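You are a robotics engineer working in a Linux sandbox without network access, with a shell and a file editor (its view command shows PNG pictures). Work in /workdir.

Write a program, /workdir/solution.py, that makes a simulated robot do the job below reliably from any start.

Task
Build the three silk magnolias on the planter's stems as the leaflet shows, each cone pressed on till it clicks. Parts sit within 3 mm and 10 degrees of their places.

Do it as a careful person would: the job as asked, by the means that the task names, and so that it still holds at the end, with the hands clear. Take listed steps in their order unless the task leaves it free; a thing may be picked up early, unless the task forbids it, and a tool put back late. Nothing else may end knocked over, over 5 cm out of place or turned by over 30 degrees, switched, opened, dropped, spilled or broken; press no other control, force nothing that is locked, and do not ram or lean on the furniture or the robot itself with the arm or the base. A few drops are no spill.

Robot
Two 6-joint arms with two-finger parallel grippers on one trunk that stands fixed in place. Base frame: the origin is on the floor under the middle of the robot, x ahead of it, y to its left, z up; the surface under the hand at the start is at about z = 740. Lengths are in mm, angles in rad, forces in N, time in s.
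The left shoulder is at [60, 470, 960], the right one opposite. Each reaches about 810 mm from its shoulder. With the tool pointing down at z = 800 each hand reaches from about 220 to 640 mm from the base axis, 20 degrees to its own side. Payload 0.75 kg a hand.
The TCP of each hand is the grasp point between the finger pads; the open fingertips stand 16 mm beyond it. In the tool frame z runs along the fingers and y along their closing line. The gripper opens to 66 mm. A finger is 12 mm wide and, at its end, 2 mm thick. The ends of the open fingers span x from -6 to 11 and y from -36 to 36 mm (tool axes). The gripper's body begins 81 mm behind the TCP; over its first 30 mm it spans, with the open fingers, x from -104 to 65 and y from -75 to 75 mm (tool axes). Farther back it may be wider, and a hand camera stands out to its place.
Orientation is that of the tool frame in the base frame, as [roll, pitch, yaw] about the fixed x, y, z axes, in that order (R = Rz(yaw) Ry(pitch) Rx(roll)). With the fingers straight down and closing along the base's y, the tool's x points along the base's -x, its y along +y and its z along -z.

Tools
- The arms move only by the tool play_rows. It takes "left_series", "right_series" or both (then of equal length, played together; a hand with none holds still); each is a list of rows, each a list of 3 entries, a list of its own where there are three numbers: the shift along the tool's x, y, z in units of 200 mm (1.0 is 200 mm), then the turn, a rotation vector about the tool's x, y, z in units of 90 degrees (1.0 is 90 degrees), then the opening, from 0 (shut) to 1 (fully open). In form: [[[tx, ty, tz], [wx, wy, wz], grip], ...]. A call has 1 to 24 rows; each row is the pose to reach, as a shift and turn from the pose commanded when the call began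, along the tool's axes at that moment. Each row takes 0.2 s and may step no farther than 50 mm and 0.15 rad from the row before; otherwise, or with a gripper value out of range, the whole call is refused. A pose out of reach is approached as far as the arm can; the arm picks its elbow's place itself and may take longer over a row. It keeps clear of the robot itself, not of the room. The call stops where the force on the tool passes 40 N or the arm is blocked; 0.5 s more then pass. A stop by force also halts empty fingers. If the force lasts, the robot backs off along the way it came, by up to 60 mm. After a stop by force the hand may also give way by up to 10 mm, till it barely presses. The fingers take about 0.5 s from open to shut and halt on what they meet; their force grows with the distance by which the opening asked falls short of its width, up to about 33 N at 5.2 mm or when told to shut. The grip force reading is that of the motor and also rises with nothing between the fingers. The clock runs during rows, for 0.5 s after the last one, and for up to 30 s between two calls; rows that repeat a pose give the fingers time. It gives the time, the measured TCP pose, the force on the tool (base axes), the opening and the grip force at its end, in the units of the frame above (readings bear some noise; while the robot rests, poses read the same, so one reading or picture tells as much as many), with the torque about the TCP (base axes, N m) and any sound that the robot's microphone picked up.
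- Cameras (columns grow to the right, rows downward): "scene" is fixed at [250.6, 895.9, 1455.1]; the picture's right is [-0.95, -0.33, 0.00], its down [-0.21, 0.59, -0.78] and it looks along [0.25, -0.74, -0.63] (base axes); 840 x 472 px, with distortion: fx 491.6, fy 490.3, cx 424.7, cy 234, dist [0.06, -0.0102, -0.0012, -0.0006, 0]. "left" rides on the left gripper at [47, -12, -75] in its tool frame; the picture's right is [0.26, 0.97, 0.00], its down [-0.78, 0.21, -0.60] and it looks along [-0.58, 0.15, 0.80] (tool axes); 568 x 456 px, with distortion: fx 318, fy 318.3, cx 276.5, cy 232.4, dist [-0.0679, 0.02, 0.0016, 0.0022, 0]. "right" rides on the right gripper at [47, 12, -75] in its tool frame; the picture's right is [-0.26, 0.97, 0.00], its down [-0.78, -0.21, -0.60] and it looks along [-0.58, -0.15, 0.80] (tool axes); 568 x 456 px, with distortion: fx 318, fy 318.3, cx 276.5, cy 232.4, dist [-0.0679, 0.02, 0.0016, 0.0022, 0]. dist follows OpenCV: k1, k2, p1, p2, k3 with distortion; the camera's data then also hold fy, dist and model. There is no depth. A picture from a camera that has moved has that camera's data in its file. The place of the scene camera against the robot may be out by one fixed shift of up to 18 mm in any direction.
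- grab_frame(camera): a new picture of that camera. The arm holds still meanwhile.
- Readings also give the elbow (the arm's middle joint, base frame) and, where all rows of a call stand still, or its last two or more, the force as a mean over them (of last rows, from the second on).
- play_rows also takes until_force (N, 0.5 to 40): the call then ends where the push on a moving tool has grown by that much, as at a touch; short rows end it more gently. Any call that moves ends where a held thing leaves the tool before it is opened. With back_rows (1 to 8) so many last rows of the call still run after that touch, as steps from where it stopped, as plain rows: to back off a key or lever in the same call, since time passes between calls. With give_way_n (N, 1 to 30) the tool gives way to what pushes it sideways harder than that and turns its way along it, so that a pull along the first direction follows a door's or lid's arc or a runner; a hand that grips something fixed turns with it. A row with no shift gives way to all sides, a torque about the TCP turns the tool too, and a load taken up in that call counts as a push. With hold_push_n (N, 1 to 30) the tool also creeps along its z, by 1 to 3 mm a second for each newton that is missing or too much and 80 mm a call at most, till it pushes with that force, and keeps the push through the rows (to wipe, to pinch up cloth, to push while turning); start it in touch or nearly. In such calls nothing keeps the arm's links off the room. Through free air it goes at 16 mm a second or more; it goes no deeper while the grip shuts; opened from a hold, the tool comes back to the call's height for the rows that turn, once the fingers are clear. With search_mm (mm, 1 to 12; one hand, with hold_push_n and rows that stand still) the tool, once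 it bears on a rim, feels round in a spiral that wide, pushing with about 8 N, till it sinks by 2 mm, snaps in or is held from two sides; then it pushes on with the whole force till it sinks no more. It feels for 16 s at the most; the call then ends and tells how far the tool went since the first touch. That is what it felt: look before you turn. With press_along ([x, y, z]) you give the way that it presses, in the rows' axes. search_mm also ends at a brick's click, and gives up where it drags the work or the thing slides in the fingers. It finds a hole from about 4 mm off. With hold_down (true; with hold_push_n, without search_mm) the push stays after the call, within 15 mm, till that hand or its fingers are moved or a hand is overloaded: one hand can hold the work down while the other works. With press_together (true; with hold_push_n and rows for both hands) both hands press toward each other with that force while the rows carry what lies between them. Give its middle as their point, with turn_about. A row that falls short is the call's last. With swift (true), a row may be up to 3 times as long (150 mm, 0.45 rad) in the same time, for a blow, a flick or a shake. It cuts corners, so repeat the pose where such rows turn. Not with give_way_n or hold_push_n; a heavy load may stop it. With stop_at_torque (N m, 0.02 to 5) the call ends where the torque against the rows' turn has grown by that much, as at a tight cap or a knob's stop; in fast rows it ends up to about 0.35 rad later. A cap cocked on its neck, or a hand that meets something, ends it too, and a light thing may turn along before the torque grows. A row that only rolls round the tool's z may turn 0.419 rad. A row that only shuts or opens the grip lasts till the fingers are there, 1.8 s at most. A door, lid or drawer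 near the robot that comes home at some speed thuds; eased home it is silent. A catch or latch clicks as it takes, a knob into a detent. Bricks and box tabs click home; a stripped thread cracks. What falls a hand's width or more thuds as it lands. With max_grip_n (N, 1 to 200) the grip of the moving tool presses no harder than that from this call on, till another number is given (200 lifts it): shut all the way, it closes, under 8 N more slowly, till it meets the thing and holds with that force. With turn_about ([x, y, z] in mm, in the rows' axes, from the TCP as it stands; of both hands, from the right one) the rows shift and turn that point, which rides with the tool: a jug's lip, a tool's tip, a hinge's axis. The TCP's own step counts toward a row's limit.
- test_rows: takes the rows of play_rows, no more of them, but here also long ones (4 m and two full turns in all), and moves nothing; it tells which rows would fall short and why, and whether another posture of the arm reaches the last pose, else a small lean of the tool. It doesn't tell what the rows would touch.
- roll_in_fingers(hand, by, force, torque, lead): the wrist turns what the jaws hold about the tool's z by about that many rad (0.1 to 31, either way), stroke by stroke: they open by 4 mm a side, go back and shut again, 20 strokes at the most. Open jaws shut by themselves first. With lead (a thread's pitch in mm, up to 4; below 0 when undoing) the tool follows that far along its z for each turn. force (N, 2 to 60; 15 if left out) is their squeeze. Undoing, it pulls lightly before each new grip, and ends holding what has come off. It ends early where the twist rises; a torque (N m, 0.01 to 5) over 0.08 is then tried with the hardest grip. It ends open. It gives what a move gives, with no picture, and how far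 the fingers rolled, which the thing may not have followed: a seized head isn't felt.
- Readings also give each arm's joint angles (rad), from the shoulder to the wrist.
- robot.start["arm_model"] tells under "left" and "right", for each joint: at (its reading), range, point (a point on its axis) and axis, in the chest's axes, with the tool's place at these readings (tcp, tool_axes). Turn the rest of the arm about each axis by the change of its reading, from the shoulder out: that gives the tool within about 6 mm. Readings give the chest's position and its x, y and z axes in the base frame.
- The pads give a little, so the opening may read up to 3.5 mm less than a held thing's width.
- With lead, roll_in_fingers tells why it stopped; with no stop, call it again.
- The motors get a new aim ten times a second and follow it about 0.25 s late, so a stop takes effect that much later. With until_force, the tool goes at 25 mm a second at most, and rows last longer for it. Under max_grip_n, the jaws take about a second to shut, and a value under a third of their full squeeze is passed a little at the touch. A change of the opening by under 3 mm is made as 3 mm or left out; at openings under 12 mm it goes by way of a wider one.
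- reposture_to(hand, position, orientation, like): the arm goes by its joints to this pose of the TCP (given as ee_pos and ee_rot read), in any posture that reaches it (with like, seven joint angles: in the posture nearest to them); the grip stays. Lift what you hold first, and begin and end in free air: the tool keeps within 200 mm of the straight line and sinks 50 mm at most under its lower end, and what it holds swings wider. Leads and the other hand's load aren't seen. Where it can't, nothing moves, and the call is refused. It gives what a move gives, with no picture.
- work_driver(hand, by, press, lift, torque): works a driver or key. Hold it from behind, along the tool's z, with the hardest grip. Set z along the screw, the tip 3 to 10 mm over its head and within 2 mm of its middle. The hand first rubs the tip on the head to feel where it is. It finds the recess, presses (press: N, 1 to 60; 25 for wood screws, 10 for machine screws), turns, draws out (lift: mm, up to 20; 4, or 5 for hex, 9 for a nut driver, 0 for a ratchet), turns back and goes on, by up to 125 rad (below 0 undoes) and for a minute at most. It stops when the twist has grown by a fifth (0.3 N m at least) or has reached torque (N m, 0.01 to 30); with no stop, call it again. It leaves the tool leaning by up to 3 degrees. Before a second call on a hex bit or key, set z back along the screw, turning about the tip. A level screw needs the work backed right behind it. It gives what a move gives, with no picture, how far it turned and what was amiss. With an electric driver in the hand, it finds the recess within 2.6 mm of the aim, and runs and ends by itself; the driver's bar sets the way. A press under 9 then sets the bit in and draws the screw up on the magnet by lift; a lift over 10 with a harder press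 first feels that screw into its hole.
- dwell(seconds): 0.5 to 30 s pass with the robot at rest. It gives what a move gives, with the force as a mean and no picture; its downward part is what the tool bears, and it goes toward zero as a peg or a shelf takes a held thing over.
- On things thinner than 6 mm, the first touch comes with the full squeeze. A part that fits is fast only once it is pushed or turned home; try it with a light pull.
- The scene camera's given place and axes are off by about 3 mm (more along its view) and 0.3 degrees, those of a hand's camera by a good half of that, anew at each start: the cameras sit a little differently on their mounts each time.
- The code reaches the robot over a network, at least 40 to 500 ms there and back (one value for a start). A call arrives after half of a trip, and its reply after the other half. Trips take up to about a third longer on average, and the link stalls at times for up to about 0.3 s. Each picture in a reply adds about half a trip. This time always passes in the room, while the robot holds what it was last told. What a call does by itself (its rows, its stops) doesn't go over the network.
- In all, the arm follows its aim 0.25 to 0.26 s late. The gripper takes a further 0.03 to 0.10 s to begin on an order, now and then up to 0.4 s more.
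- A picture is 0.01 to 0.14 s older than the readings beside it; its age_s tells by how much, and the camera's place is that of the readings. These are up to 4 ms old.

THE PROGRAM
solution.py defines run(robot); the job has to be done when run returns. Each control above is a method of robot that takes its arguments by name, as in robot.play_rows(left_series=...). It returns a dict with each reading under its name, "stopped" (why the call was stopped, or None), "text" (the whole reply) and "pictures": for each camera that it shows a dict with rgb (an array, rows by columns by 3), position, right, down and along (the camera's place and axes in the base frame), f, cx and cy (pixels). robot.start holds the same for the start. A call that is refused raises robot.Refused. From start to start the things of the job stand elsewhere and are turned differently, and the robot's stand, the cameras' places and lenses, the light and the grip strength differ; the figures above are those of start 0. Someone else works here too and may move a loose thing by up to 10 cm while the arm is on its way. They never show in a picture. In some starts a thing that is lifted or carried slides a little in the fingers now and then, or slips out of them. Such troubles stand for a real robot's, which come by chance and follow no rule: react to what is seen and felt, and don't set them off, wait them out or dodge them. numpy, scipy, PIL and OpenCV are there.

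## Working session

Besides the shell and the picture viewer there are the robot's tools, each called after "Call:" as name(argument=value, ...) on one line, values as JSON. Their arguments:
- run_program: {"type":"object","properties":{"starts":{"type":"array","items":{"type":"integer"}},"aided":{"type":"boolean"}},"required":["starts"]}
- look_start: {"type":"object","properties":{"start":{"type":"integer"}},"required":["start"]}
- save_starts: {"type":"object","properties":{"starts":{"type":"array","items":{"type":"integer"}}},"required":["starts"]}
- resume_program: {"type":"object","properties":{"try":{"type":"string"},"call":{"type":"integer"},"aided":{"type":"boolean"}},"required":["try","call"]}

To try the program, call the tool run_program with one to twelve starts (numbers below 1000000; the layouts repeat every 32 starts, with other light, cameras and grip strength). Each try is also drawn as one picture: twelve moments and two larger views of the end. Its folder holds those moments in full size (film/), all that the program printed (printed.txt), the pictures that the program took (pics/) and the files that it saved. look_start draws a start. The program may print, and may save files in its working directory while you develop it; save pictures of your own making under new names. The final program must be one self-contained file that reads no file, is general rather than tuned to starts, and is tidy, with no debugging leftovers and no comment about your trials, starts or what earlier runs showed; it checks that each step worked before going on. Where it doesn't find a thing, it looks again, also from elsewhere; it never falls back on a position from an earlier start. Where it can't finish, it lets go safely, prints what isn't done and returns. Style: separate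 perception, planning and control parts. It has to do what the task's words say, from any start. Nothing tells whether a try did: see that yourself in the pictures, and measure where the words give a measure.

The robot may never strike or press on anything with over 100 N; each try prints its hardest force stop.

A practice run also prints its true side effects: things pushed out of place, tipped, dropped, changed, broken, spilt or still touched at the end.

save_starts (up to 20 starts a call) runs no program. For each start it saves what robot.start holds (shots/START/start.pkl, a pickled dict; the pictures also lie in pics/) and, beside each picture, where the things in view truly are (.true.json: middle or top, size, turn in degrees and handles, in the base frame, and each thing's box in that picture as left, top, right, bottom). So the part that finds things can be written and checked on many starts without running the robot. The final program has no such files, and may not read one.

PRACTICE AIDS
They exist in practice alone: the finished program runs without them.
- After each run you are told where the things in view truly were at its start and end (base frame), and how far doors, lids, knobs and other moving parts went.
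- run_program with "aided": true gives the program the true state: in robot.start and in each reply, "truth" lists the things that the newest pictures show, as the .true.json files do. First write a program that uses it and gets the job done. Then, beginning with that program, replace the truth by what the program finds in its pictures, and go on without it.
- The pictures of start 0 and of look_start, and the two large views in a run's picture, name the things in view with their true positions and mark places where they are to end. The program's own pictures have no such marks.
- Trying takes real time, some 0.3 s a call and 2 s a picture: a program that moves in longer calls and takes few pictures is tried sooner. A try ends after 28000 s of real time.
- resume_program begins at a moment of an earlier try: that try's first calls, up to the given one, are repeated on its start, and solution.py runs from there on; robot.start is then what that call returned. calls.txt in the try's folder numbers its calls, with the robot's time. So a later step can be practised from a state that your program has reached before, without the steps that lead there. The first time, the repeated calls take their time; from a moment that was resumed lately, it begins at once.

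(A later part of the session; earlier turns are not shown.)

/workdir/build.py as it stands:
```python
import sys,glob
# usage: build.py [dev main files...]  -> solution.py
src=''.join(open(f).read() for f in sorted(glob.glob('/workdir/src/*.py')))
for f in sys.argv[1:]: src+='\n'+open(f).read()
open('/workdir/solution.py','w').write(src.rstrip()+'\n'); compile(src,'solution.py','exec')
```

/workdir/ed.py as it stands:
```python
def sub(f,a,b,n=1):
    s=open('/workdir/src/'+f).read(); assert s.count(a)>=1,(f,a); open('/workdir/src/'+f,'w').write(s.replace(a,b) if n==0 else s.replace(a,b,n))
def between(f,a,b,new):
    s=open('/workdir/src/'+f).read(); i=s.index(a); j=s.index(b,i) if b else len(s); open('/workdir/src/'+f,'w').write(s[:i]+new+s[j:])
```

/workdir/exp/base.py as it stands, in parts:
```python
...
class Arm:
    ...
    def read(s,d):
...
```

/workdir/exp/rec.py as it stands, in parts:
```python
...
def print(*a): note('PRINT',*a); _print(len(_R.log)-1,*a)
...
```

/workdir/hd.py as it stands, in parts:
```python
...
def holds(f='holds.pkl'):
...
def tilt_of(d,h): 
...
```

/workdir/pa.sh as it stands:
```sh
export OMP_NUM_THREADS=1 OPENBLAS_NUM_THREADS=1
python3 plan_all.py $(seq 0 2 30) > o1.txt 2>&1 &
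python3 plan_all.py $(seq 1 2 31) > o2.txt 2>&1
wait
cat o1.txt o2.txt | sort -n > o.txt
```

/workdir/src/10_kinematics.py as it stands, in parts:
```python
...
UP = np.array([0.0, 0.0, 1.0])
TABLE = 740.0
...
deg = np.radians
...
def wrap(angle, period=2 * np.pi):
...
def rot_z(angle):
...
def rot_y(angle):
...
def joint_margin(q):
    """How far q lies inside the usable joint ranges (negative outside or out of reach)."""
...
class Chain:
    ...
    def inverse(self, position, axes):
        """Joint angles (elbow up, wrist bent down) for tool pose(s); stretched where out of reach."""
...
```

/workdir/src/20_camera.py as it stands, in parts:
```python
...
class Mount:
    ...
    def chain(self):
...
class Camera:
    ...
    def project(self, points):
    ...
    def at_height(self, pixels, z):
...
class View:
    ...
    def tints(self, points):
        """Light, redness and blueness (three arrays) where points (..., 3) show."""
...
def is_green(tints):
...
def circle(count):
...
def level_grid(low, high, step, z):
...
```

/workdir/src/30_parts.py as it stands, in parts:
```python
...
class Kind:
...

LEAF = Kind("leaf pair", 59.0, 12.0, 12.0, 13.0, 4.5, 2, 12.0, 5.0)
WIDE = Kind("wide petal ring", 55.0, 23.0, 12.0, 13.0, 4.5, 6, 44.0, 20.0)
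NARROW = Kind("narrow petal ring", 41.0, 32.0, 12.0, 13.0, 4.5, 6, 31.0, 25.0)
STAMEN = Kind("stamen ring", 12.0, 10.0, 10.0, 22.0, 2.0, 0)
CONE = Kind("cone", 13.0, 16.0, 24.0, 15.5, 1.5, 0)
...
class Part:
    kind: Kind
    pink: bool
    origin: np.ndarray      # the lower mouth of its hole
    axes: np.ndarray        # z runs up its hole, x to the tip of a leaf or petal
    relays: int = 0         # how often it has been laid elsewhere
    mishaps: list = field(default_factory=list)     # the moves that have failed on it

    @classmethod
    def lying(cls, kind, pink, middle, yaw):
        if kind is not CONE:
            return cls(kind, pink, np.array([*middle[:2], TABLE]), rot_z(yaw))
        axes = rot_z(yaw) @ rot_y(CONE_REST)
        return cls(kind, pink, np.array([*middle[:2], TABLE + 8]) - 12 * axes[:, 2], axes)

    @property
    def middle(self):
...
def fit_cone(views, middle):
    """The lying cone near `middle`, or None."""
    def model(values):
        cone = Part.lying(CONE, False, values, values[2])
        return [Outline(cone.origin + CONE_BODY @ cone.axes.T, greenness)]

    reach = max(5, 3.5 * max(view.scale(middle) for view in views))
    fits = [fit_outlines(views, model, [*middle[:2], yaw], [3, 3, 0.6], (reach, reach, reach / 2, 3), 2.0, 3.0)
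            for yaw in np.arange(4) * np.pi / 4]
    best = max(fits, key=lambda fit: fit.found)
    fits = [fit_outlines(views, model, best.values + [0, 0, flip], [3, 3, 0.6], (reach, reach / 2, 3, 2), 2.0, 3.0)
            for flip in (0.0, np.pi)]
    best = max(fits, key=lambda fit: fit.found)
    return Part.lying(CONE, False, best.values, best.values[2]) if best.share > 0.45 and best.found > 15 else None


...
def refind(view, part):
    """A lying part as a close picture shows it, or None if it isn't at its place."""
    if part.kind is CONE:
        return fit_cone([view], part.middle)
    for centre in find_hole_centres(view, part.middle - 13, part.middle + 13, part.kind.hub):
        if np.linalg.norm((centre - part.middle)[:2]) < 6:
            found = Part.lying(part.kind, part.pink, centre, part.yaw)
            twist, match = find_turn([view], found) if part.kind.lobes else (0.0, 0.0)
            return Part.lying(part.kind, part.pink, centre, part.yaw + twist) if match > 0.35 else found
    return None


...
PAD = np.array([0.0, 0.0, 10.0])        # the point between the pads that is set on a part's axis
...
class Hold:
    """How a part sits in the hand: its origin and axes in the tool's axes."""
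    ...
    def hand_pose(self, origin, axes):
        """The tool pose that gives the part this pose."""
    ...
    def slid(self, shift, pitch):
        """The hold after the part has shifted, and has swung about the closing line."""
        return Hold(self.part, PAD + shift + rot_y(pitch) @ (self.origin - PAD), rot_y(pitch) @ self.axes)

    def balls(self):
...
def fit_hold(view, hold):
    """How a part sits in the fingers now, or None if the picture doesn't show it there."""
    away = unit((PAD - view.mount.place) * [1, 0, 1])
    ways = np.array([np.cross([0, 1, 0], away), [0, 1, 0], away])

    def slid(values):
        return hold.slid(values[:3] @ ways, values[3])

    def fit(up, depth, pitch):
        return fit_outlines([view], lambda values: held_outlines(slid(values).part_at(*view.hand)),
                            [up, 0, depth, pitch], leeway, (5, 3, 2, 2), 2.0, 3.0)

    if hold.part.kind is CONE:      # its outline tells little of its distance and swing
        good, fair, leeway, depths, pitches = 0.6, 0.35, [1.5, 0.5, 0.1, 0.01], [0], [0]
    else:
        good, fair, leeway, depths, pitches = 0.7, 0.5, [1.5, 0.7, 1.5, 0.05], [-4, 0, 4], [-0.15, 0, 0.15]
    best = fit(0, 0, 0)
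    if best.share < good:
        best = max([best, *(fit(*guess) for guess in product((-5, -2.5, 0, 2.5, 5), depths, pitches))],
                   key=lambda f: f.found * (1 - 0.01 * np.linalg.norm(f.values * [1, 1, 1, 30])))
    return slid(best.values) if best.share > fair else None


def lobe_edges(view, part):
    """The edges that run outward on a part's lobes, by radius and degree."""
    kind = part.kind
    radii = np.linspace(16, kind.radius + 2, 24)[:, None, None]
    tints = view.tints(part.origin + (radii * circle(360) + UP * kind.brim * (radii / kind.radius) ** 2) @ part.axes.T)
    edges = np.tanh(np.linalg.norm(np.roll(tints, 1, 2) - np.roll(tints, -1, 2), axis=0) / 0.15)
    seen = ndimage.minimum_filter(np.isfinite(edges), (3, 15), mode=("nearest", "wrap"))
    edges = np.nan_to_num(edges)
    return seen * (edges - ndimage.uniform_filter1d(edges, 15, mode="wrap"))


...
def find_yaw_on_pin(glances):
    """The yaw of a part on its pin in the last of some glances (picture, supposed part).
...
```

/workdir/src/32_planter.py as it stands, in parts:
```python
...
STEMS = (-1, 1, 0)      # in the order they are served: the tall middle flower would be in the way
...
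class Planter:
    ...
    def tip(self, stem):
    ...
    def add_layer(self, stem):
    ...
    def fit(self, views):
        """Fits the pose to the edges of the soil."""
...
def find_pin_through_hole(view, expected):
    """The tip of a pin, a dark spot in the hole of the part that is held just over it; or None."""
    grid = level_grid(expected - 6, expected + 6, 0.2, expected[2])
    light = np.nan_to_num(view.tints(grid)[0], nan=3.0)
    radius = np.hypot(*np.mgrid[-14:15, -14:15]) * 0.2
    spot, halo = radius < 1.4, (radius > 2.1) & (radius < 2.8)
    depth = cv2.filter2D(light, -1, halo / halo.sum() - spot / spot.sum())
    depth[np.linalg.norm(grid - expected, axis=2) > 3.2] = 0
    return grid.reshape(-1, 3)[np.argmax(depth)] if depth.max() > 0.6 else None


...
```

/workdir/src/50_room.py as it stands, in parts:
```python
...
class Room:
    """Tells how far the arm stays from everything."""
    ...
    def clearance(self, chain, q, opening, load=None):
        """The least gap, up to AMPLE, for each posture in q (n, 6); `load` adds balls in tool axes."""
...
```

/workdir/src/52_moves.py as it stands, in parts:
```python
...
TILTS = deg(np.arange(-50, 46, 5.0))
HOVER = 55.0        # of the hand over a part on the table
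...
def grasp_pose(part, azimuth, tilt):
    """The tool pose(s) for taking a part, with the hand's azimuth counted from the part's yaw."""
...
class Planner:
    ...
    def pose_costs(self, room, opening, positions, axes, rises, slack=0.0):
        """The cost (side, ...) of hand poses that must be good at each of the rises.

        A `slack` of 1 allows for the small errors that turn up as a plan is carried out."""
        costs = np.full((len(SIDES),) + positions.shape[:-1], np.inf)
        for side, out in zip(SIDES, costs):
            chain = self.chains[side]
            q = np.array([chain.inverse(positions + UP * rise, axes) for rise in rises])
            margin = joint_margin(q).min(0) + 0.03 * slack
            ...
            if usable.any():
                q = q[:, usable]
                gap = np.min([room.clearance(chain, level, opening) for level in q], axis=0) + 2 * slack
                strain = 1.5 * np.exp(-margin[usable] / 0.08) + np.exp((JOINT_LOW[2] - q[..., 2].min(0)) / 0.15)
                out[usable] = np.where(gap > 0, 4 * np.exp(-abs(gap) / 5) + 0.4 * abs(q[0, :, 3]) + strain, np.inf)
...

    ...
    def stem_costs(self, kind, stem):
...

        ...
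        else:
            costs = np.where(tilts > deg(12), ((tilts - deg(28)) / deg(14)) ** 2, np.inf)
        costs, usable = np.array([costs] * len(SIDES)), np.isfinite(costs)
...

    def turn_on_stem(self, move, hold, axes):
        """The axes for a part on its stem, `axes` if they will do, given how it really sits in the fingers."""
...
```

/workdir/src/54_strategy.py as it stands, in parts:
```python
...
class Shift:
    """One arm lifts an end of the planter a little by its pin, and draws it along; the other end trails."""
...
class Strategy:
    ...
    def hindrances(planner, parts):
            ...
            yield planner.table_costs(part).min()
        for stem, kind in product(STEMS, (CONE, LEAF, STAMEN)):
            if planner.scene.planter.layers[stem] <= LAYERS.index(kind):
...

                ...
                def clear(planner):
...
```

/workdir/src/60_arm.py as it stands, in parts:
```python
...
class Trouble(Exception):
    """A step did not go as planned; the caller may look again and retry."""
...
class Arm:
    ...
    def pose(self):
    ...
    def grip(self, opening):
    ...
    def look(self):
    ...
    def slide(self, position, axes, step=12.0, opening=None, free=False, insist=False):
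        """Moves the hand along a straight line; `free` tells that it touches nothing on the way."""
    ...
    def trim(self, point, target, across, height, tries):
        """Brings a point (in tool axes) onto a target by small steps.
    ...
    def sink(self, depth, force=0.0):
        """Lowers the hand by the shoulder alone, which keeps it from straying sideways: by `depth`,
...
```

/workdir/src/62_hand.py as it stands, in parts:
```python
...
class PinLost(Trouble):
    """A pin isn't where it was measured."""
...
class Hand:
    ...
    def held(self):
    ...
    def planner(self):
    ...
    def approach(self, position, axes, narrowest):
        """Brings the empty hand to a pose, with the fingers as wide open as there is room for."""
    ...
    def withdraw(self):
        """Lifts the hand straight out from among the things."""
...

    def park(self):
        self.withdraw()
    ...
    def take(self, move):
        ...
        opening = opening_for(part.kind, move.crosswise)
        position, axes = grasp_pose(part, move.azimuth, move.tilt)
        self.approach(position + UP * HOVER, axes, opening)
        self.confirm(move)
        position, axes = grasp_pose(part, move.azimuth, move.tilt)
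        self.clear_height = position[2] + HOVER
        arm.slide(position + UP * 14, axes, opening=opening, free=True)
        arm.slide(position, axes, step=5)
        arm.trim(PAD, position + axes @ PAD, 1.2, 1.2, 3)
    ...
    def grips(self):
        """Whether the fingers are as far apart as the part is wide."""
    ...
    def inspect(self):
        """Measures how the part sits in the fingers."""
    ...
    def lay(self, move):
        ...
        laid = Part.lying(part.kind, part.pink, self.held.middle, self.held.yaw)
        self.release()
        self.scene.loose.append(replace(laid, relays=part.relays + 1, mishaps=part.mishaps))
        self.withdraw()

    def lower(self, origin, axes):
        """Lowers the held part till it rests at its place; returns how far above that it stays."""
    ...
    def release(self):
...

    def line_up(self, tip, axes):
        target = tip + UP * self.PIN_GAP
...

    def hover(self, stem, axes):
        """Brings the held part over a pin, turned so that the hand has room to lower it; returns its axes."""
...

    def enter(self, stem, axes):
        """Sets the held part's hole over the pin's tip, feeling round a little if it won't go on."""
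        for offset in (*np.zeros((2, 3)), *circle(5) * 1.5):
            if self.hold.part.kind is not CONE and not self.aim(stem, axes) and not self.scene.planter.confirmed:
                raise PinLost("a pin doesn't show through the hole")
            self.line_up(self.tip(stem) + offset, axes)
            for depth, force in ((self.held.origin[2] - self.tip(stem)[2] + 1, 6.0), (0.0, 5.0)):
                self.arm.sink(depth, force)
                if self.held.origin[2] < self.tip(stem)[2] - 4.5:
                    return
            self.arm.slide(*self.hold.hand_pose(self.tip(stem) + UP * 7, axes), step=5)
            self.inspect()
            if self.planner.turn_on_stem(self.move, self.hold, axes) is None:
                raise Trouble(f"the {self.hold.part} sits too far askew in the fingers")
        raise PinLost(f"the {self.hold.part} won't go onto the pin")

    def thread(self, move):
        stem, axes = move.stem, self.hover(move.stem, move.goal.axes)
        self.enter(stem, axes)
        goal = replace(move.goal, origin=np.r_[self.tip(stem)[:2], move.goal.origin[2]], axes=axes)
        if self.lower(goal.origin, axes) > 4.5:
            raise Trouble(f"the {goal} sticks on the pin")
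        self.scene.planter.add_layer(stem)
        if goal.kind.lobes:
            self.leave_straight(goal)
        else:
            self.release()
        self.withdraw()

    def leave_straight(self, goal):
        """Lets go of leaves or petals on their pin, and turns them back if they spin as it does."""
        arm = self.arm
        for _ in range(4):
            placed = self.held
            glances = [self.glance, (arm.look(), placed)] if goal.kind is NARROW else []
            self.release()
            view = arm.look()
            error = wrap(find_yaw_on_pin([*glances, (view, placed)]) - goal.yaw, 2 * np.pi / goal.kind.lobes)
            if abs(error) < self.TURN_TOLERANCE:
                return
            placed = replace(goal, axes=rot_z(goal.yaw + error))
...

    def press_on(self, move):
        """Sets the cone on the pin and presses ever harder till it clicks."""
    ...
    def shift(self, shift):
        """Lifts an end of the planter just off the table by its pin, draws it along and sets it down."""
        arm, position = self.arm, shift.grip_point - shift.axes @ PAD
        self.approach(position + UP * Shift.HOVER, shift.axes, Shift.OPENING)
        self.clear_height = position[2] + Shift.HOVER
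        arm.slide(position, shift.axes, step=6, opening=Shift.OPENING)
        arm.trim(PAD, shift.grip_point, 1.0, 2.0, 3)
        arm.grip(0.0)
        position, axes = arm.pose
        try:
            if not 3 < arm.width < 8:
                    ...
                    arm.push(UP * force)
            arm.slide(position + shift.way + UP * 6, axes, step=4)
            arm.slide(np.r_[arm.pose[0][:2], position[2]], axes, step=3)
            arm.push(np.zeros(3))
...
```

```bash
cd /workdir && cat > e1.py <<'EOF'
from ed import *
# parts
sub('30_parts.py','LEAF = Kind("leaf pair", 59.0, 12.0, 12.0, 13.0, 4.5,','LEAF = Kind("leaf pair", 59.0, 12.0, 12.0, 13.0, 3.3,')
sub('30_parts.py','WIDE = Kind("wide petal ring", 55.0, 23.0, 12.0, 13.0, 4.5,','WIDE = Kind("wide petal ring", 55.0, 23.0, 12.0, 13.0, 3.7,')
sub('30_parts.py','STAMEN = Kind("stamen ring", 12.0, 10.0, 10.0, 22.0, 2.0, 0)','STAMEN = Kind("stamen ring", 12.0, 10.0, 10.0, 22.0, 0.7, 0)')
sub('30_parts.py','if best.share > 0.45 and best.found > 15','if best.share > 0.35 and best.found > 15')
sub('30_parts.py','''    if part.kind is CONE:
        return fit_cone([view], part.middle)
''','''    if part.kind is CONE:
        middle = part.middle
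        for _ in range(4):
            grid = level_grid(middle - 17, middle + 17, 1.0, TABLE + 8)
            green = is_green(view.tints(grid)) & (np.linalg.norm(grid - middle, axis=2) < 17)
            middle = grid[green].mean(0) if green.sum() > 30 else middle
        return fit_cone([view], middle)
''')
sub('30_parts.py','''    origin: np.ndarray
    axes: np.ndarray

    @classmethod
    def of(''','''    origin: np.ndarray
    axes: np.ndarray
    measured: bool = False

    @classmethod
    def of(''')
sub('30_parts.py','''        return Hold(self.part, PAD + shift + rot_y(pitch) @ (self.origin - PAD), rot_y(pitch) @ self.axes)
''','''        return Hold(self.part, PAD + shift + rot_y(pitch) @ (self.origin - PAD), rot_y(pitch) @ self.axes, True)

    @property
    def top(self):
        return self.origin + self.axes[:, 2] * self.part.kind.hub
''')
between('30_parts.py','    if hold.part.kind is CONE:      # its outline','def lobe_edges','''    cone, aslant = hold.part.kind is CONE, abs(away @ hold.axes[:, 2]) < np.cos(deg(30))
    if cone or aslant:      # the outline then tells little of the distance, and a cone's little of its swing
        leeway, depths, pitches = [1.5, 0.5, 0.05, 0.01 if cone else 0.02], [0], [0]
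    else:
        leeway, depths, pitches = [1.5, 0.7, 1.5, 0.05], [0, 4], [-0.12, 0, 0.12]
    best = fit(0, 0, 0)
    if best.share < (0.6 if cone else 0.7):
        best = max([best, *(fit(*guess) for guess in product((-5, -2.5, 0, 2.5, 5), depths, pitches))],
                   key=lambda f: f.found * (1 - 0.015 * np.linalg.norm(f.values * [1, 1, 1, 40])))
    if best.share < (0.35 if cone else 0.5):
        return hold if cone or aslant else None
    change = ways @ (slid(best.values).top - hold.top)
    return hold if hold.measured and (abs(change) < [0.7, 0.7, 3.0]).all() else slid(best.values)


''')
sub('32_planter.py','axis=2) > 3.2] = 0','axis=2) > 2.7] = 0')
# planning
sub('52_moves.py','''        if part.kind is CONE:
            costs = costs + np.where(is_crosswise''','''        if part.kind is NARROW:     # a finger that leans farther meets the rim of its bowl
            costs = costs + 6.0 * (abs(TILTS[:, None]) > deg(36))
        if part.kind is CONE:
            costs = costs + np.where(is_crosswise''')
sub('52_moves.py','strain = 1.5 * np.exp(-margin','strain = 2.0 * np.exp(-margin')
sub('54_strategy.py','product(STEMS, (CONE, LEAF, STAMEN)):','product(STEMS, (CONE, LEAF, NARROW, STAMEN)):')
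sub('52_moves.py','''costs = np.where(tilts > deg(12), ((tilts - deg(28)) / deg(14)) ** 2, np.inf)''','''steepest = deg(36 if kind is NARROW else 46)
            costs = np.where((tilts > deg(12)) & (tilts < steepest), ((tilts - deg(28)) / deg(14)) ** 2, np.inf)''')
# hand
sub('62_hand.py','''        position, axes = grasp_pose(part, move.azimuth, move.tilt)
        self.clear_height = position[2] + HOVER
        arm.slide(position + UP * 14, axes, opening=opening, free=True)
        arm.slide(position, axes, step=5)
        arm.trim(PAD, position + axes @ PAD, 1.2, 1.2, 3)
        arm.grip(0.0)
''','''        self.close_on(*grasp_pose(part, move.azimuth, move.tilt), opening)
''')
sub('62_hand.py','''    def park(self):''','''    def close_on(self, position, axes, opening):
        """Lowers the hand from where it hovers to a pose, and shuts the fingers."""
        self.clear_height = self.arm.pose[0][2]
        self.arm.slide(position + UP * 14, axes, opening=opening, free=True)
        self.arm.slide(position, axes, step=5)
        self.arm.trim(PAD, position + axes @ PAD, 1.2, 1.2, 3)
        self.arm.grip(0.0)

    def park(self):''')
sub('62_hand.py','''        self.release()
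        self.scene.loose.append(replace(laid, relays=part.relays + 1, mishaps=part.mishaps))
''','''        self.scene.loose.append(replace(laid, relays=part.relays + 1, mishaps=part.mishaps))
        self.release()
''')
between('62_hand.py','    def line_up(','    def hover(','''    def line_up(self, point, target, axes):
        """Brings a point (in tool axes) onto a target, while the held part has the given axes."""
        tool = axes @ self.hold.axes.T
        if np.linalg.norm(target - tool @ point - self.arm.pose[0]) > 4:
            self.arm.slide(target - tool @ point, tool, step=5)
        self.arm.trim(point, target, 0.8, 1.5, 5)

    def aim(self, stem, axes):
        """Measures a pin through the held part's hole, seeking round for it; tells whether it was seen."""
        middle = (self.hold.origin + self.hold.top) / 2
        sight = middle - self.arm.mount.place
        beyond = middle - sight / (sight @ self.hold.axes[:, 2]) * (self.hold.part.kind.hub / 2 + self.PIN_GAP)
        offsets, sightings = [np.zeros(3), *circle(6) * 3.5], 0
        while offsets and sightings < 3:
            self.line_up(beyond, self.tip(stem) + offsets.pop(0), axes)
            view = self.arm.look()
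            centre = view.camera.at_height(view.camera.project(self.held.middle), self.tip(stem)[2])
            seen = find_pin_through_hole(view, centre)
            if seen is not None:
                self.pin_errors[stem] = seen - self.scene.planter.tip(stem)
                offsets, sightings = [np.zeros(3)] * int(np.linalg.norm(seen - centre) > 1.2), sightings + 1
        return sightings > 0

''')
between('62_hand.py','    def enter(','    def press_on(','''    def enter(self, stem, axes):
        """Sets the held part's hole over the pin's tip, feeling round a little if it won't go on."""
        for offset in (*np.zeros((2, 3)), *circle(5) * 1.5):
            if self.hold.part.kind is not CONE and not self.aim(stem, axes) and not self.scene.planter.confirmed:
                raise PinLost("a pin doesn't show through the hole")
            self.line_up(self.hold.origin, self.tip(stem) + offset + UP * self.PIN_GAP, axes)
            if self.sink_on(self.tip(stem)[2]):
                return
            self.arm.slide(*self.hold.hand_pose(self.tip(stem) + UP * 7, axes), step=5)
            self.inspect()
            if self.planner.turn_on_stem(self.move, self.hold, axes) is None:
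                raise Trouble(f"the {self.hold.part} sits too far askew in the fingers")
        raise PinLost(f"the {self.hold.part} won't go onto the pin")

    def sink_on(self, height):
        """Bears lightly on a pin's tip at this height; tells whether the held part goes over it."""
        self.arm.sink(self.held.origin[2] - height + 1, 6.0)
        for needed in (-np.inf, 2.0, 3.0):
            if not needed < height - self.held.origin[2] < 4.5:
                break
            self.arm.sink(0.0, 4.0)
        return height - self.held.origin[2] >= 4.5

    def thread(self, move):
        stem, axes = move.stem, self.hover(move.stem, move.goal.axes)
        self.enter(stem, axes)
        goal = replace(move.goal, origin=np.r_[self.tip(stem)[:2], move.goal.origin[2]], axes=axes)
        try:
            if self.lower(goal.origin, axes) > 4.5:
                raise Trouble(f"the {goal} sticks on the pin")
        except Stopped:
            if self.grips():    # else it has slid down the pin by itself
                raise
        self.scene.planter.add_layer(stem)
        if goal.kind.lobes:
            self.leave_straight(goal)
        else:
            self.release()
            self.withdraw()

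    def leave_straight(self, goal):
        """Lets go of leaves or petals on their pin, and turns them back if they spin as it does."""
        arm = self.arm
        for tries_left in (3, 2, 1, 0):
            placed = replace(goal, axes=rot_z(self.held.yaw))
            glances = [self.glance, (arm.look(), self.held)] if goal.kind is NARROW else []
            self.release()
            self.withdraw()
            view = arm.look()
            error = wrap(find_yaw_on_pin([*glances, (view, placed)]) - goal.yaw, 2 * np.pi / goal.kind.lobes)
            if abs(error) < self.TURN_TOLERANCE or not tries_left:
                return
            self.glance = view, replace(goal, axes=rot_z(goal.yaw + error))
            self.grip_again(self.glance[1], error)
            arm.slide(*self.hold.hand_pose(goal.origin + UP * 3, goal.axes), step=4)
            self.lower(goal.origin, goal.axes)

    def grip_again(self, placed, error):
        """Takes a part on its pin, from a side that leaves the hand room to turn it back by `error`."""
        arm, move = self.arm, self.move

        def grasp(swing):
            return grasp_pose(placed, move.azimuth - error + swing, move.tilt)

        def ease(swing):
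            q = arm.mount.chain.inverse(*grasp(np.array([swing, swing - error])))
            gap = Room(self.scene, without_stem=move.stem).clearance(arm.mount.chain, q, arm.width)
            return min(joint_margin(q).min() / 0.02, gap.min(), 8.0) - 5 * abs(swing)

        position, axes = grasp(max((0.0, error / 2, error), key=ease))
        arm.slide(np.r_[position[:2], arm.pose[0][2]], axes, step=8)
        self.close_on(position, axes, arm.opening)
        self.hold = Hold.of(placed, *arm.pose)

''')
between('62_hand.py','''        arm, position = self.arm, shift.grip_point''','''        position, axes = arm.pose
        try''','''        arm, position = self.arm, shift.grip_point - shift.axes @ PAD
        self.approach(position + UP * Shift.HOVER, shift.axes, Shift.OPENING)
        self.close_on(position, shift.axes, Shift.OPENING)
''')
sub('62_hand.py','''            arm.slide(position + shift.way + UP * 6, axes, step=4)
''','''            end = aim = position + shift.way + UP * 6
            for _ in range(3):
                arm.slide(aim, axes, step=4)
                short = end - arm.pose[0]
                if np.linalg.norm(short) < 8:
                    break
                aim = aim + short / max(np.linalg.norm(short) / 12, 1)
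''')
EOF
python3 e1.py; grep -n "grasp_pose" src/52_moves.py | head -3; export OMP_NUM_THREADS=1 OPENBLAS_NUM_THREADS=1; cat > t.py <<'EOF'
exec(open('hd.py').read())
D=holds(); E={}
for d in D:
    if not d['t']: continue
    d['h'].measured=d['n']>1
    h=fit_hold(d['v'],d['h'])
    if h is None: print('none',d['run'],d['i']); continue
    if d['kind']=='cone': continue
    e=tilt_of(d,h)-d['t']['tilt']; E.setdefault(d['kind'],[]).append(e)
    if abs(e)>3.5 or np.linalg.norm(h.top-d['h'].top)>2.8: print(d['run'],d['i'],d['n'],d['kind'],'prior %.1f fit %.1f true %d'%(tilt_of(d,d['h']),tilt_of(d,h),d['t']['tilt']),h.top-d['h'].top)
for d in holds('cones.pkl'):
    p=Part(CONE,False,d['o'],d['a']); r=refind(d['v'],p)
    if r is None or np.linalg.norm(r.middle-p.middle)>4 or abs(wrap(r.yaw-p.yaw))>.3: print(d['run'],d['i'],r and (r.middle-p.middle,d['t']['centre']-r.middle,np.degrees(wrap(r.yaw-p.yaw))))
EOF
python3 t.py
```

```text
13:def grasp_pose(part, azimuth, tilt):
104:        positions, axes = grasp_pose(part, *np.meshgrid(AZIMUTHS, TILTS))
128:        position, axes = grasp_pose(move.part, move.azimuth, move.tilt)
016_start1 277 2 narrow petal ring prior 0.2 fit 0.2 true 5 [0. 0. 0.]
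016_start25 358 2 stamen ring prior 0.2 fit 2.9 true 2 [-2.26 -0.01  6.43]
016_start9 237 2 narrow petal ring prior 0.2 fit 0.2 true 7 [0. 0. 0.]
017_start1 226 2 wide petal ring prior 0.2 fit 1.2 true 1 [-2.99 -0.11  4.81]
017_start1 239 3 wide petal ring prior 0.6 fit 0.6 true 14 [0. 0. 0.]
017_start11 169 1 leaf pair prior 1.0 fit 3.2 true 3 [ 3.67 -0.12 -0.14]
017_start11 182 3 leaf pair prior 0.5 fit 0.5 true 9 [0. 0. 0.]
017_start11 189 4 leaf pair prior 0.4 fit 0.4 true 8 [0. 0. 0.]
017_start21 224 1 wide petal ring prior 0.1 fit 1.6 true 8 [-0.69  0.75 -0.5 ]
017_start21 227 2 wide petal ring prior 0.2 fit 0.2 true 7 [0. 0. 0.]
017_start21 279 1 narrow petal ring prior 0.7 fit 0.9 true 8 [-1.94  0.21 -0.96]
017_start26 277 3 wide petal ring prior 0.5 fit 0.5 true 4 [0. 0. 0.]
017_start26 361 2 wide petal ring prior 0.1 fit 1.5 true 2 [-2.02  0.32  5.87]
017_start7 278 2 narrow petal ring prior 0.4 fit 0.4 true 4 [0. 0. 0.]
016_start25 394 (array([7.04, 0.24, 0.  ]), array([-4.64,  0.56, -1.  ]), np.float64(178.80594997111154))
016_start7 398 (array([6.94, 4.98, 0.  ]), array([-2.11, -6.06,  0.  ]), np.float64(176.41860144737643))
016_start7 430 (array([-5.63, -0.03,  0.  ]), array([ 3.3 ,  0.32, -1.  ]), np.float64(-3.7741459188214574))
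016_start9 387 (array([-4.3 ,  6.78,  0.  ]), array([ 2.36, -2.64,  0.  ]), np.float64(-179.1293861075594))
017_start1 529 None
017_start1 571 (array([-8.36,  3.06,  0.  ]), array([ 3.57, -6.6 , -1.  ]), np.float64(177.17843878800574))
017_start1 580 (array([-5.77,  5.96,  0.  ]), array([ 3.7 , -7.01, -1.  ]), np.float64(178.21213839186083))
017_start11 738 (array([8.79, 0.67, 0.  ]), array([-2.33, -1.43, -1.  ]), np.float64(-175.0727038364627))
017_start13 497 (array([-2.94, -0.54,  0.  ]), array([ 4.75, -1.75, -1.  ]), np.float64(-27.1429628694406))
017_start13 542 (array([1.16, 8.24, 0.  ]), array([ 2.64, -7.55, -1.  ]), np.float64(-176.36589274183532))
017_start2 177 (array([7.81, 4.74, 0.  ]), array([-8.78, -7.36,  0.  ]), np.float64(-178.60080818320608))
017_start2 590 (array([ 2.56, -3.36,  0.  ]), array([ 0.18, -2.14, -1.  ]), np.float64(-0.8455595631906848))
017_start2 618 (array([-2.66,  7.55,  0.  ]), array([ -2.27, -10.09,  -1.  ]), np.float64(-179.958593939953))
017_start2 659 (array([-5.75,  4.13,  0.  ]), array([ 5.  , -5.01, -1.  ]), np.float64(179.62012770587012))
017_start26 578 (array([-3.47,  5.79,  0.  ]), array([ 6.28, -6.61, -1.  ]), np.float64(178.3619320081523))
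017_start26 604 (array([6.54, 4.39, 0.  ]), array([-3.77, -6.68,  0.  ]), np.float64(-173.63318441904522))
017_start6 614 (array([ 4.24, -5.67,  0.  ]), array([-0.53,  1.23, -1.  ]), np.float64(-4.050112269354599))
017_start7 419 (array([6.59, 1.18, 0.  ]), array([ 1.78, -4.01, -1.  ]), np.float64(-175.83158643662372))
```

```bash
cd /workdir && export OMP_NUM_THREADS=1 OPENBLAS_NUM_THREADS=1; cat > e1.py <<'EOF'
from ed import *
between('30_parts.py','    fits = [fit_outlines(views, model, [*middle[:2], yaw], [3, 3, 0.6]','    return Part.lying(CONE, False, best.values','''    fits = [fit_outlines(views, model, [*middle[:2], yaw], [2, 2, 0.6], (reach, reach, reach / 2, 3, 2), 2.0, 3.0)
            for yaw in np.arange(12) * np.pi / 6]
    best = max(fits, key=lambda fit: fit.found)
''')
EOF
python3 e1.py; cat > t.py <<'EOF'
exec(open('hd.py').read())
_f=fit_outlines; FS=[]
def fit_outlines(*a):
    r=_f(*a); FS.append(r); return r
_fc=fit_cone
def fit_cone(v,m):
    global MID; MID=m; return _fc(v,m)
t=time.time(); R=[]
for d in holds('cones.pkl'):
    FS.clear(); p=Part(CONE,False,d['o'],d['a']); r=refind(d['v'],p)
    if r:
        b=max(f.share for f in FS); o=max([f.share for f in FS if abs(wrap(f.values[2]-r.yaw))>.5]); R.append((b,o,b-o,np.linalg.norm(MID-r.middle)))
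    if r is None or np.linalg.norm(r.middle-p.middle)>4 or abs(wrap(r.yaw-p.yaw))>.3 or b-o<.12: print(d['run'],d['i'],r and (r.middle-p.middle,d['t']['centre']-r.middle,'%.0f'%np.degrees(wrap(r.yaw-p.yaw)),'%.2f %.2f'%(b,o),MID-r.middle))
print(time.time()-t,np.percentile(R,[0,5,50,95,100],axis=0).T)
EOF
python3 t.py
```

```text
016_start7 430 (array([-5.75,  0.11,  0.  ]), array([ 3.42,  0.19, -1.  ]), '-3', '0.63 0.38', array([-4.23,  1.26,  0.  ]))
016_start9 387 (array([0.16, 0.29, 0.  ]), array([-2.11,  3.85,  0.  ]), '-1', '0.53 0.46', array([-2.47,  3.68,  0.  ]))
017_start1 571 (array([-3.08, -2.78,  0.  ]), array([-1.71, -0.75, -1.  ]), '-3', '0.60 0.36', array([-3.12,  3.5 ,  0.  ]))
017_start13 145 (array([ 1.3 , -0.78,  0.  ]), array([ 3.14, -1.54,  0.  ]), '-4', '0.45 0.34', array([-0.07, -0.93,  0.  ]))
017_start13 497 (array([-2.94, -0.6 ,  0.  ]), array([ 4.75, -1.69, -1.  ]), '-27', '0.58 0.29', array([-0.35, -3.8 ,  0.  ]))
017_start2 590 (array([ 2.58, -3.47,  0.  ]), array([ 0.15, -2.04, -1.  ]), '-1', '0.62 0.33', array([ 1.93, -3.64,  0.  ]))
017_start6 614 (array([ 4.03, -6.01,  0.  ]), array([-0.32,  1.58, -1.  ]), '-5', '0.60 0.40', array([-2.65, -2.85,  0.  ]))
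3.9575157165527344 [[0.45 0.53 0.64 0.76 0.78]
 [0.2  0.29 0.36 0.45 0.52]
 [0.07 0.15 0.25 0.44 0.47]
 [0.71 1.   3.99 4.68 5.37]]
```

```bash
cd /workdir
time bash pa.sh; cut -c1-220 o.txt
```

```text
0 OK 22 SHIFT[r-1 -22,-30,-9] lR> lL1 lR2 lR> lL1 wL0 wL> wR2 wL1 nL1 nR2 nR> nL1 sL1 sR5 sL3 cR3 cR> cL3 cL> cL3 20s
1 OK 19 lR1 lL1 lR> lL1 wL1 wL2 wL1 nR0 nR> nL1 nR> nL2 sR1 sL1 sL1 cR3 cL3 cR> cR3 21s
2 OK 23 sR> SHIFT[r1 -30,35,-15] lL> cR> cL> lR1 lL1 lR1 wL0 wL> wL> wR3 wL1 nR0 nL2 nR1 sR1 sL1 sR1 cR3 cL3 cL> cL3 44s
3 OK 22 SHIFT[l-1 -26,10,11] cL> lR1 lL2 lR4 wL1 wL> wR1 wL> wR2 nR0 nR> nL1 nR1 sR1 sL1 sR1 cR4 cR> cL3 cL> cR3 23s
4 OK 18 sR> lL1 lR3 lL6 wL0 wL> wR2 wL1 nL1 nR2 nR> nL1 sL1 sR2 sL1 cL3 cR3 cR5 17s
5 OK 22 SHIFT[l1 -44,13,6] cL> lR1 lL1 lR6 wL0 wL1 wL0 nR0 nR> nL2 nR> nL1 sL1 sL2 sR4 cR> cR3 cR> cL3 cL> cL3 25s
6 OK 25 sR> nL> sL> SHIFT[l1 -40,4,16] SHIFT[r-1 -26,-10,-11] cL> cL> lL1 lR1 lR5 wL0 wL1 wL2 nR1 nL1 nR> nL1 sR1 sL1 sL1 cR3 cR> cL3 cL> cL3 112s
7 OK 20 SHIFT[l-1 -19,6,6] cR> lL1 lR> lL1 lR3 wL0 wL1 wL1 nR0 nL1 nR2 sR0 sL1 sL2 cR3 cR> cL3 cR> cR3 26s
8 OK 19 lL1 lR1 lR> lL1 wL0 wL> wR1 wL1 nR1 nL1 nR> nL1 sL1 sR2 sL2 cR3 cR> cL3 cR5 16s
9 OK 21 sR> lR1 lL1 lR> lR1 wL0 wL> wR1 wL2 nR0 nR> nL1 nR1 sR1 sL3 sR2 cR3 cR> cL3 cL> cL3 25s
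10 OK 21 SHIFT[l-1 -15,6,6] sL> sL> lR1 lL1 lR3 wL1 wL> wR1 wR2 nR0 nR> nL1 nR1 sR1 sL1 sL> sR1 cR3 cL4 cR5 19s
11 OK 21 SHIFT[r1 -40,-4,-16] sL> cR> cR> lR1 lL1 lR2 wL0 wL4 wL1 nR0 nL1 nR1 sL1 sL4 sL4 cR3 cR> cL3 cR> cR3 65s
12 OK 22 lR> lR1 lL1 lR2 wL1 wL> wR1 wL> wR1 nR0 nR> nL1 nR1 sR1 sL1 sR1 cL> cL3 cR> cR3 cR> cR3 23s
13 OK 23 SHIFT[l-1 -40,7,16] sL> cL> lL1 lR3 lR> lL1 wL0 wL2 wL1 nL1 nR1 nR> nL1 sL0 sR2 sL1 cL> cL3 cL> cR3 cL> cL3 60s
14 OK 22 SHIFT[r-1 -25,11,-3] SHIFT[r1 -27,-19,-10] lR1 lR2 lL2 wL0 wL1 nR0 nR> wL> wR1 nR2 nR1 sL1 sL> sR1 sL1 cL3 cL> cR7 cL> cL3 62s
15 OK 19 cL> lL1 lR> lL1 lR> lL1 wL0 wL1 wL0 nL1 nL1 nR> nL1 sL1 sL1 sL4 cL3 cL4 cL4 16s
16 OK 22 cL> lL1 lR4 lR> lL1 wL0 wL1 wL0 nR1 nR> nL1 nR> nL1 sL1 sL1 sL1 cL> cL3 cR> cR3 cL> cL3 14s
17 OK 21 lL> cL> cR> lL1 lR1 lR> lL1 wL0 wL3 wL1 nR1 nL1 nR> nL1 sR1 sL1 sL1 cL3 cR3 cL> cL3 15s
18 OK 18 lR1 lL1 lR> lL1 wL1 wL4 wL1 nR0 nR> nL1 nR> nL1 sL1 sR2 sL1 cL3 cL3 cL5 12s
19 OK 22 cL> cL> lL1 lL> lL1 lR5 wL0 wL1 wL1 nR1 nR> nL2 nR> nR2 sL0 sL1 sL1 cL4 cL> cL3 cL> cL3 71s
20 OK 19 cL> cL> lL1 lR1 lR> lL1 wL0 wL4 wL1 nR0 nL1 nR4 sL0 sR1 sL1 cL3 cL6 cL> cL3 15s
21 OK 23 SHIFT[l-1 -24,29,9] SHIFT[r1 -28,-5,-11] cL> lR0 lL1 SHIFT[r1 -12,15,-6] lL> lL2 wL0 wL1 wL1 nR0 nL2 nR> nL1 sR1 sL1 sL1 cR4 cR> cL3 cR> cR3 25s
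22 OK 17 lR1 lL1 lR4 wL1 wL> wR1 wR2 nR0 nR> nL1 nR2 sR1 sL1 sR2 cR3 cL3 cL3 13s
23 OK 18 SHIFT[r1 -44,14,-15] lL1 lR1 lR4 wL0 wL> wL> wR1 wL1 nR0 nL1 nR2 sR0 sL1 sL2 cR3 cL3 cR5 13s
24 OK 19 SHIFT[r-1 5,-30,0] lR1 lL1 lR2 wL0 wL> wR1 wR4 nR0 nR> nL1 nR1 sR1 sL1 sR3 cL3 cR3 cL> cR3 12s
25 OK 23 sL> sL> cR> cR> lL1 lR1 lR2 wL0 wL> wR1 wL1 nR1 nR1 nR1 sL1 sL> sR1 sL1 cR4 cR> cR3 cR> cR3 16s
26 OK 21 SHIFT[r-1 -53,22,-20] lL> lL1 lR3 lR> lL1 wL0 wL2 wL0 nL1 nR1 nR> nL1 sL1 sR1 sL1 cL3 cL> cL3 cR> cL3 14s
27 OK 20 cL> lL1 lR2 lR> lL1 wL0 wL1 wL1 nL1 nR1 nR> nL1 sL1 sR2 sL4 cL3 cL> cL3 cL> cL3 18s
28 OK 21 SHIFT[r1 -28,-2,-11] sL> cR> cL> lR1 lL1 lR3 wL0 wL1 wL0 nR0 nL4 nR3 sL1 sR1 sL1 cR7 cL> cL3 cR> cR2 27s
29 OK 19 lL1 lR1 lR3 wL0 wL> wL> wR1 wL3 nR0 nL2 nR1 sL1 sR1 sR1 cR4 cR> cL3 cL> cL3 24s
30 OK 21 SHIFT[r-1 -13,-17,-5] sL> lR1 lL1 lR> lR2 wL0 wL> wR1 wL3 nR0 nL2 nR2 sL1 sR1 sL4 cR3 cR> cL3 cL> cL3 23s
31 OK 21 cR> lL1 lR1 lR> lL2 wL0 wL> wR1 wL1 nR1 nR> nL1 nR> nL2 sR1 sL1 sL3 cR3 cL3 cR> cR3 17s
real	7m42.842s
user	14m56.502s
sys	0m2.230s
```

```bash
cd /workdir && python3 build.py exp/rec.py
```

```text
(no output)
```

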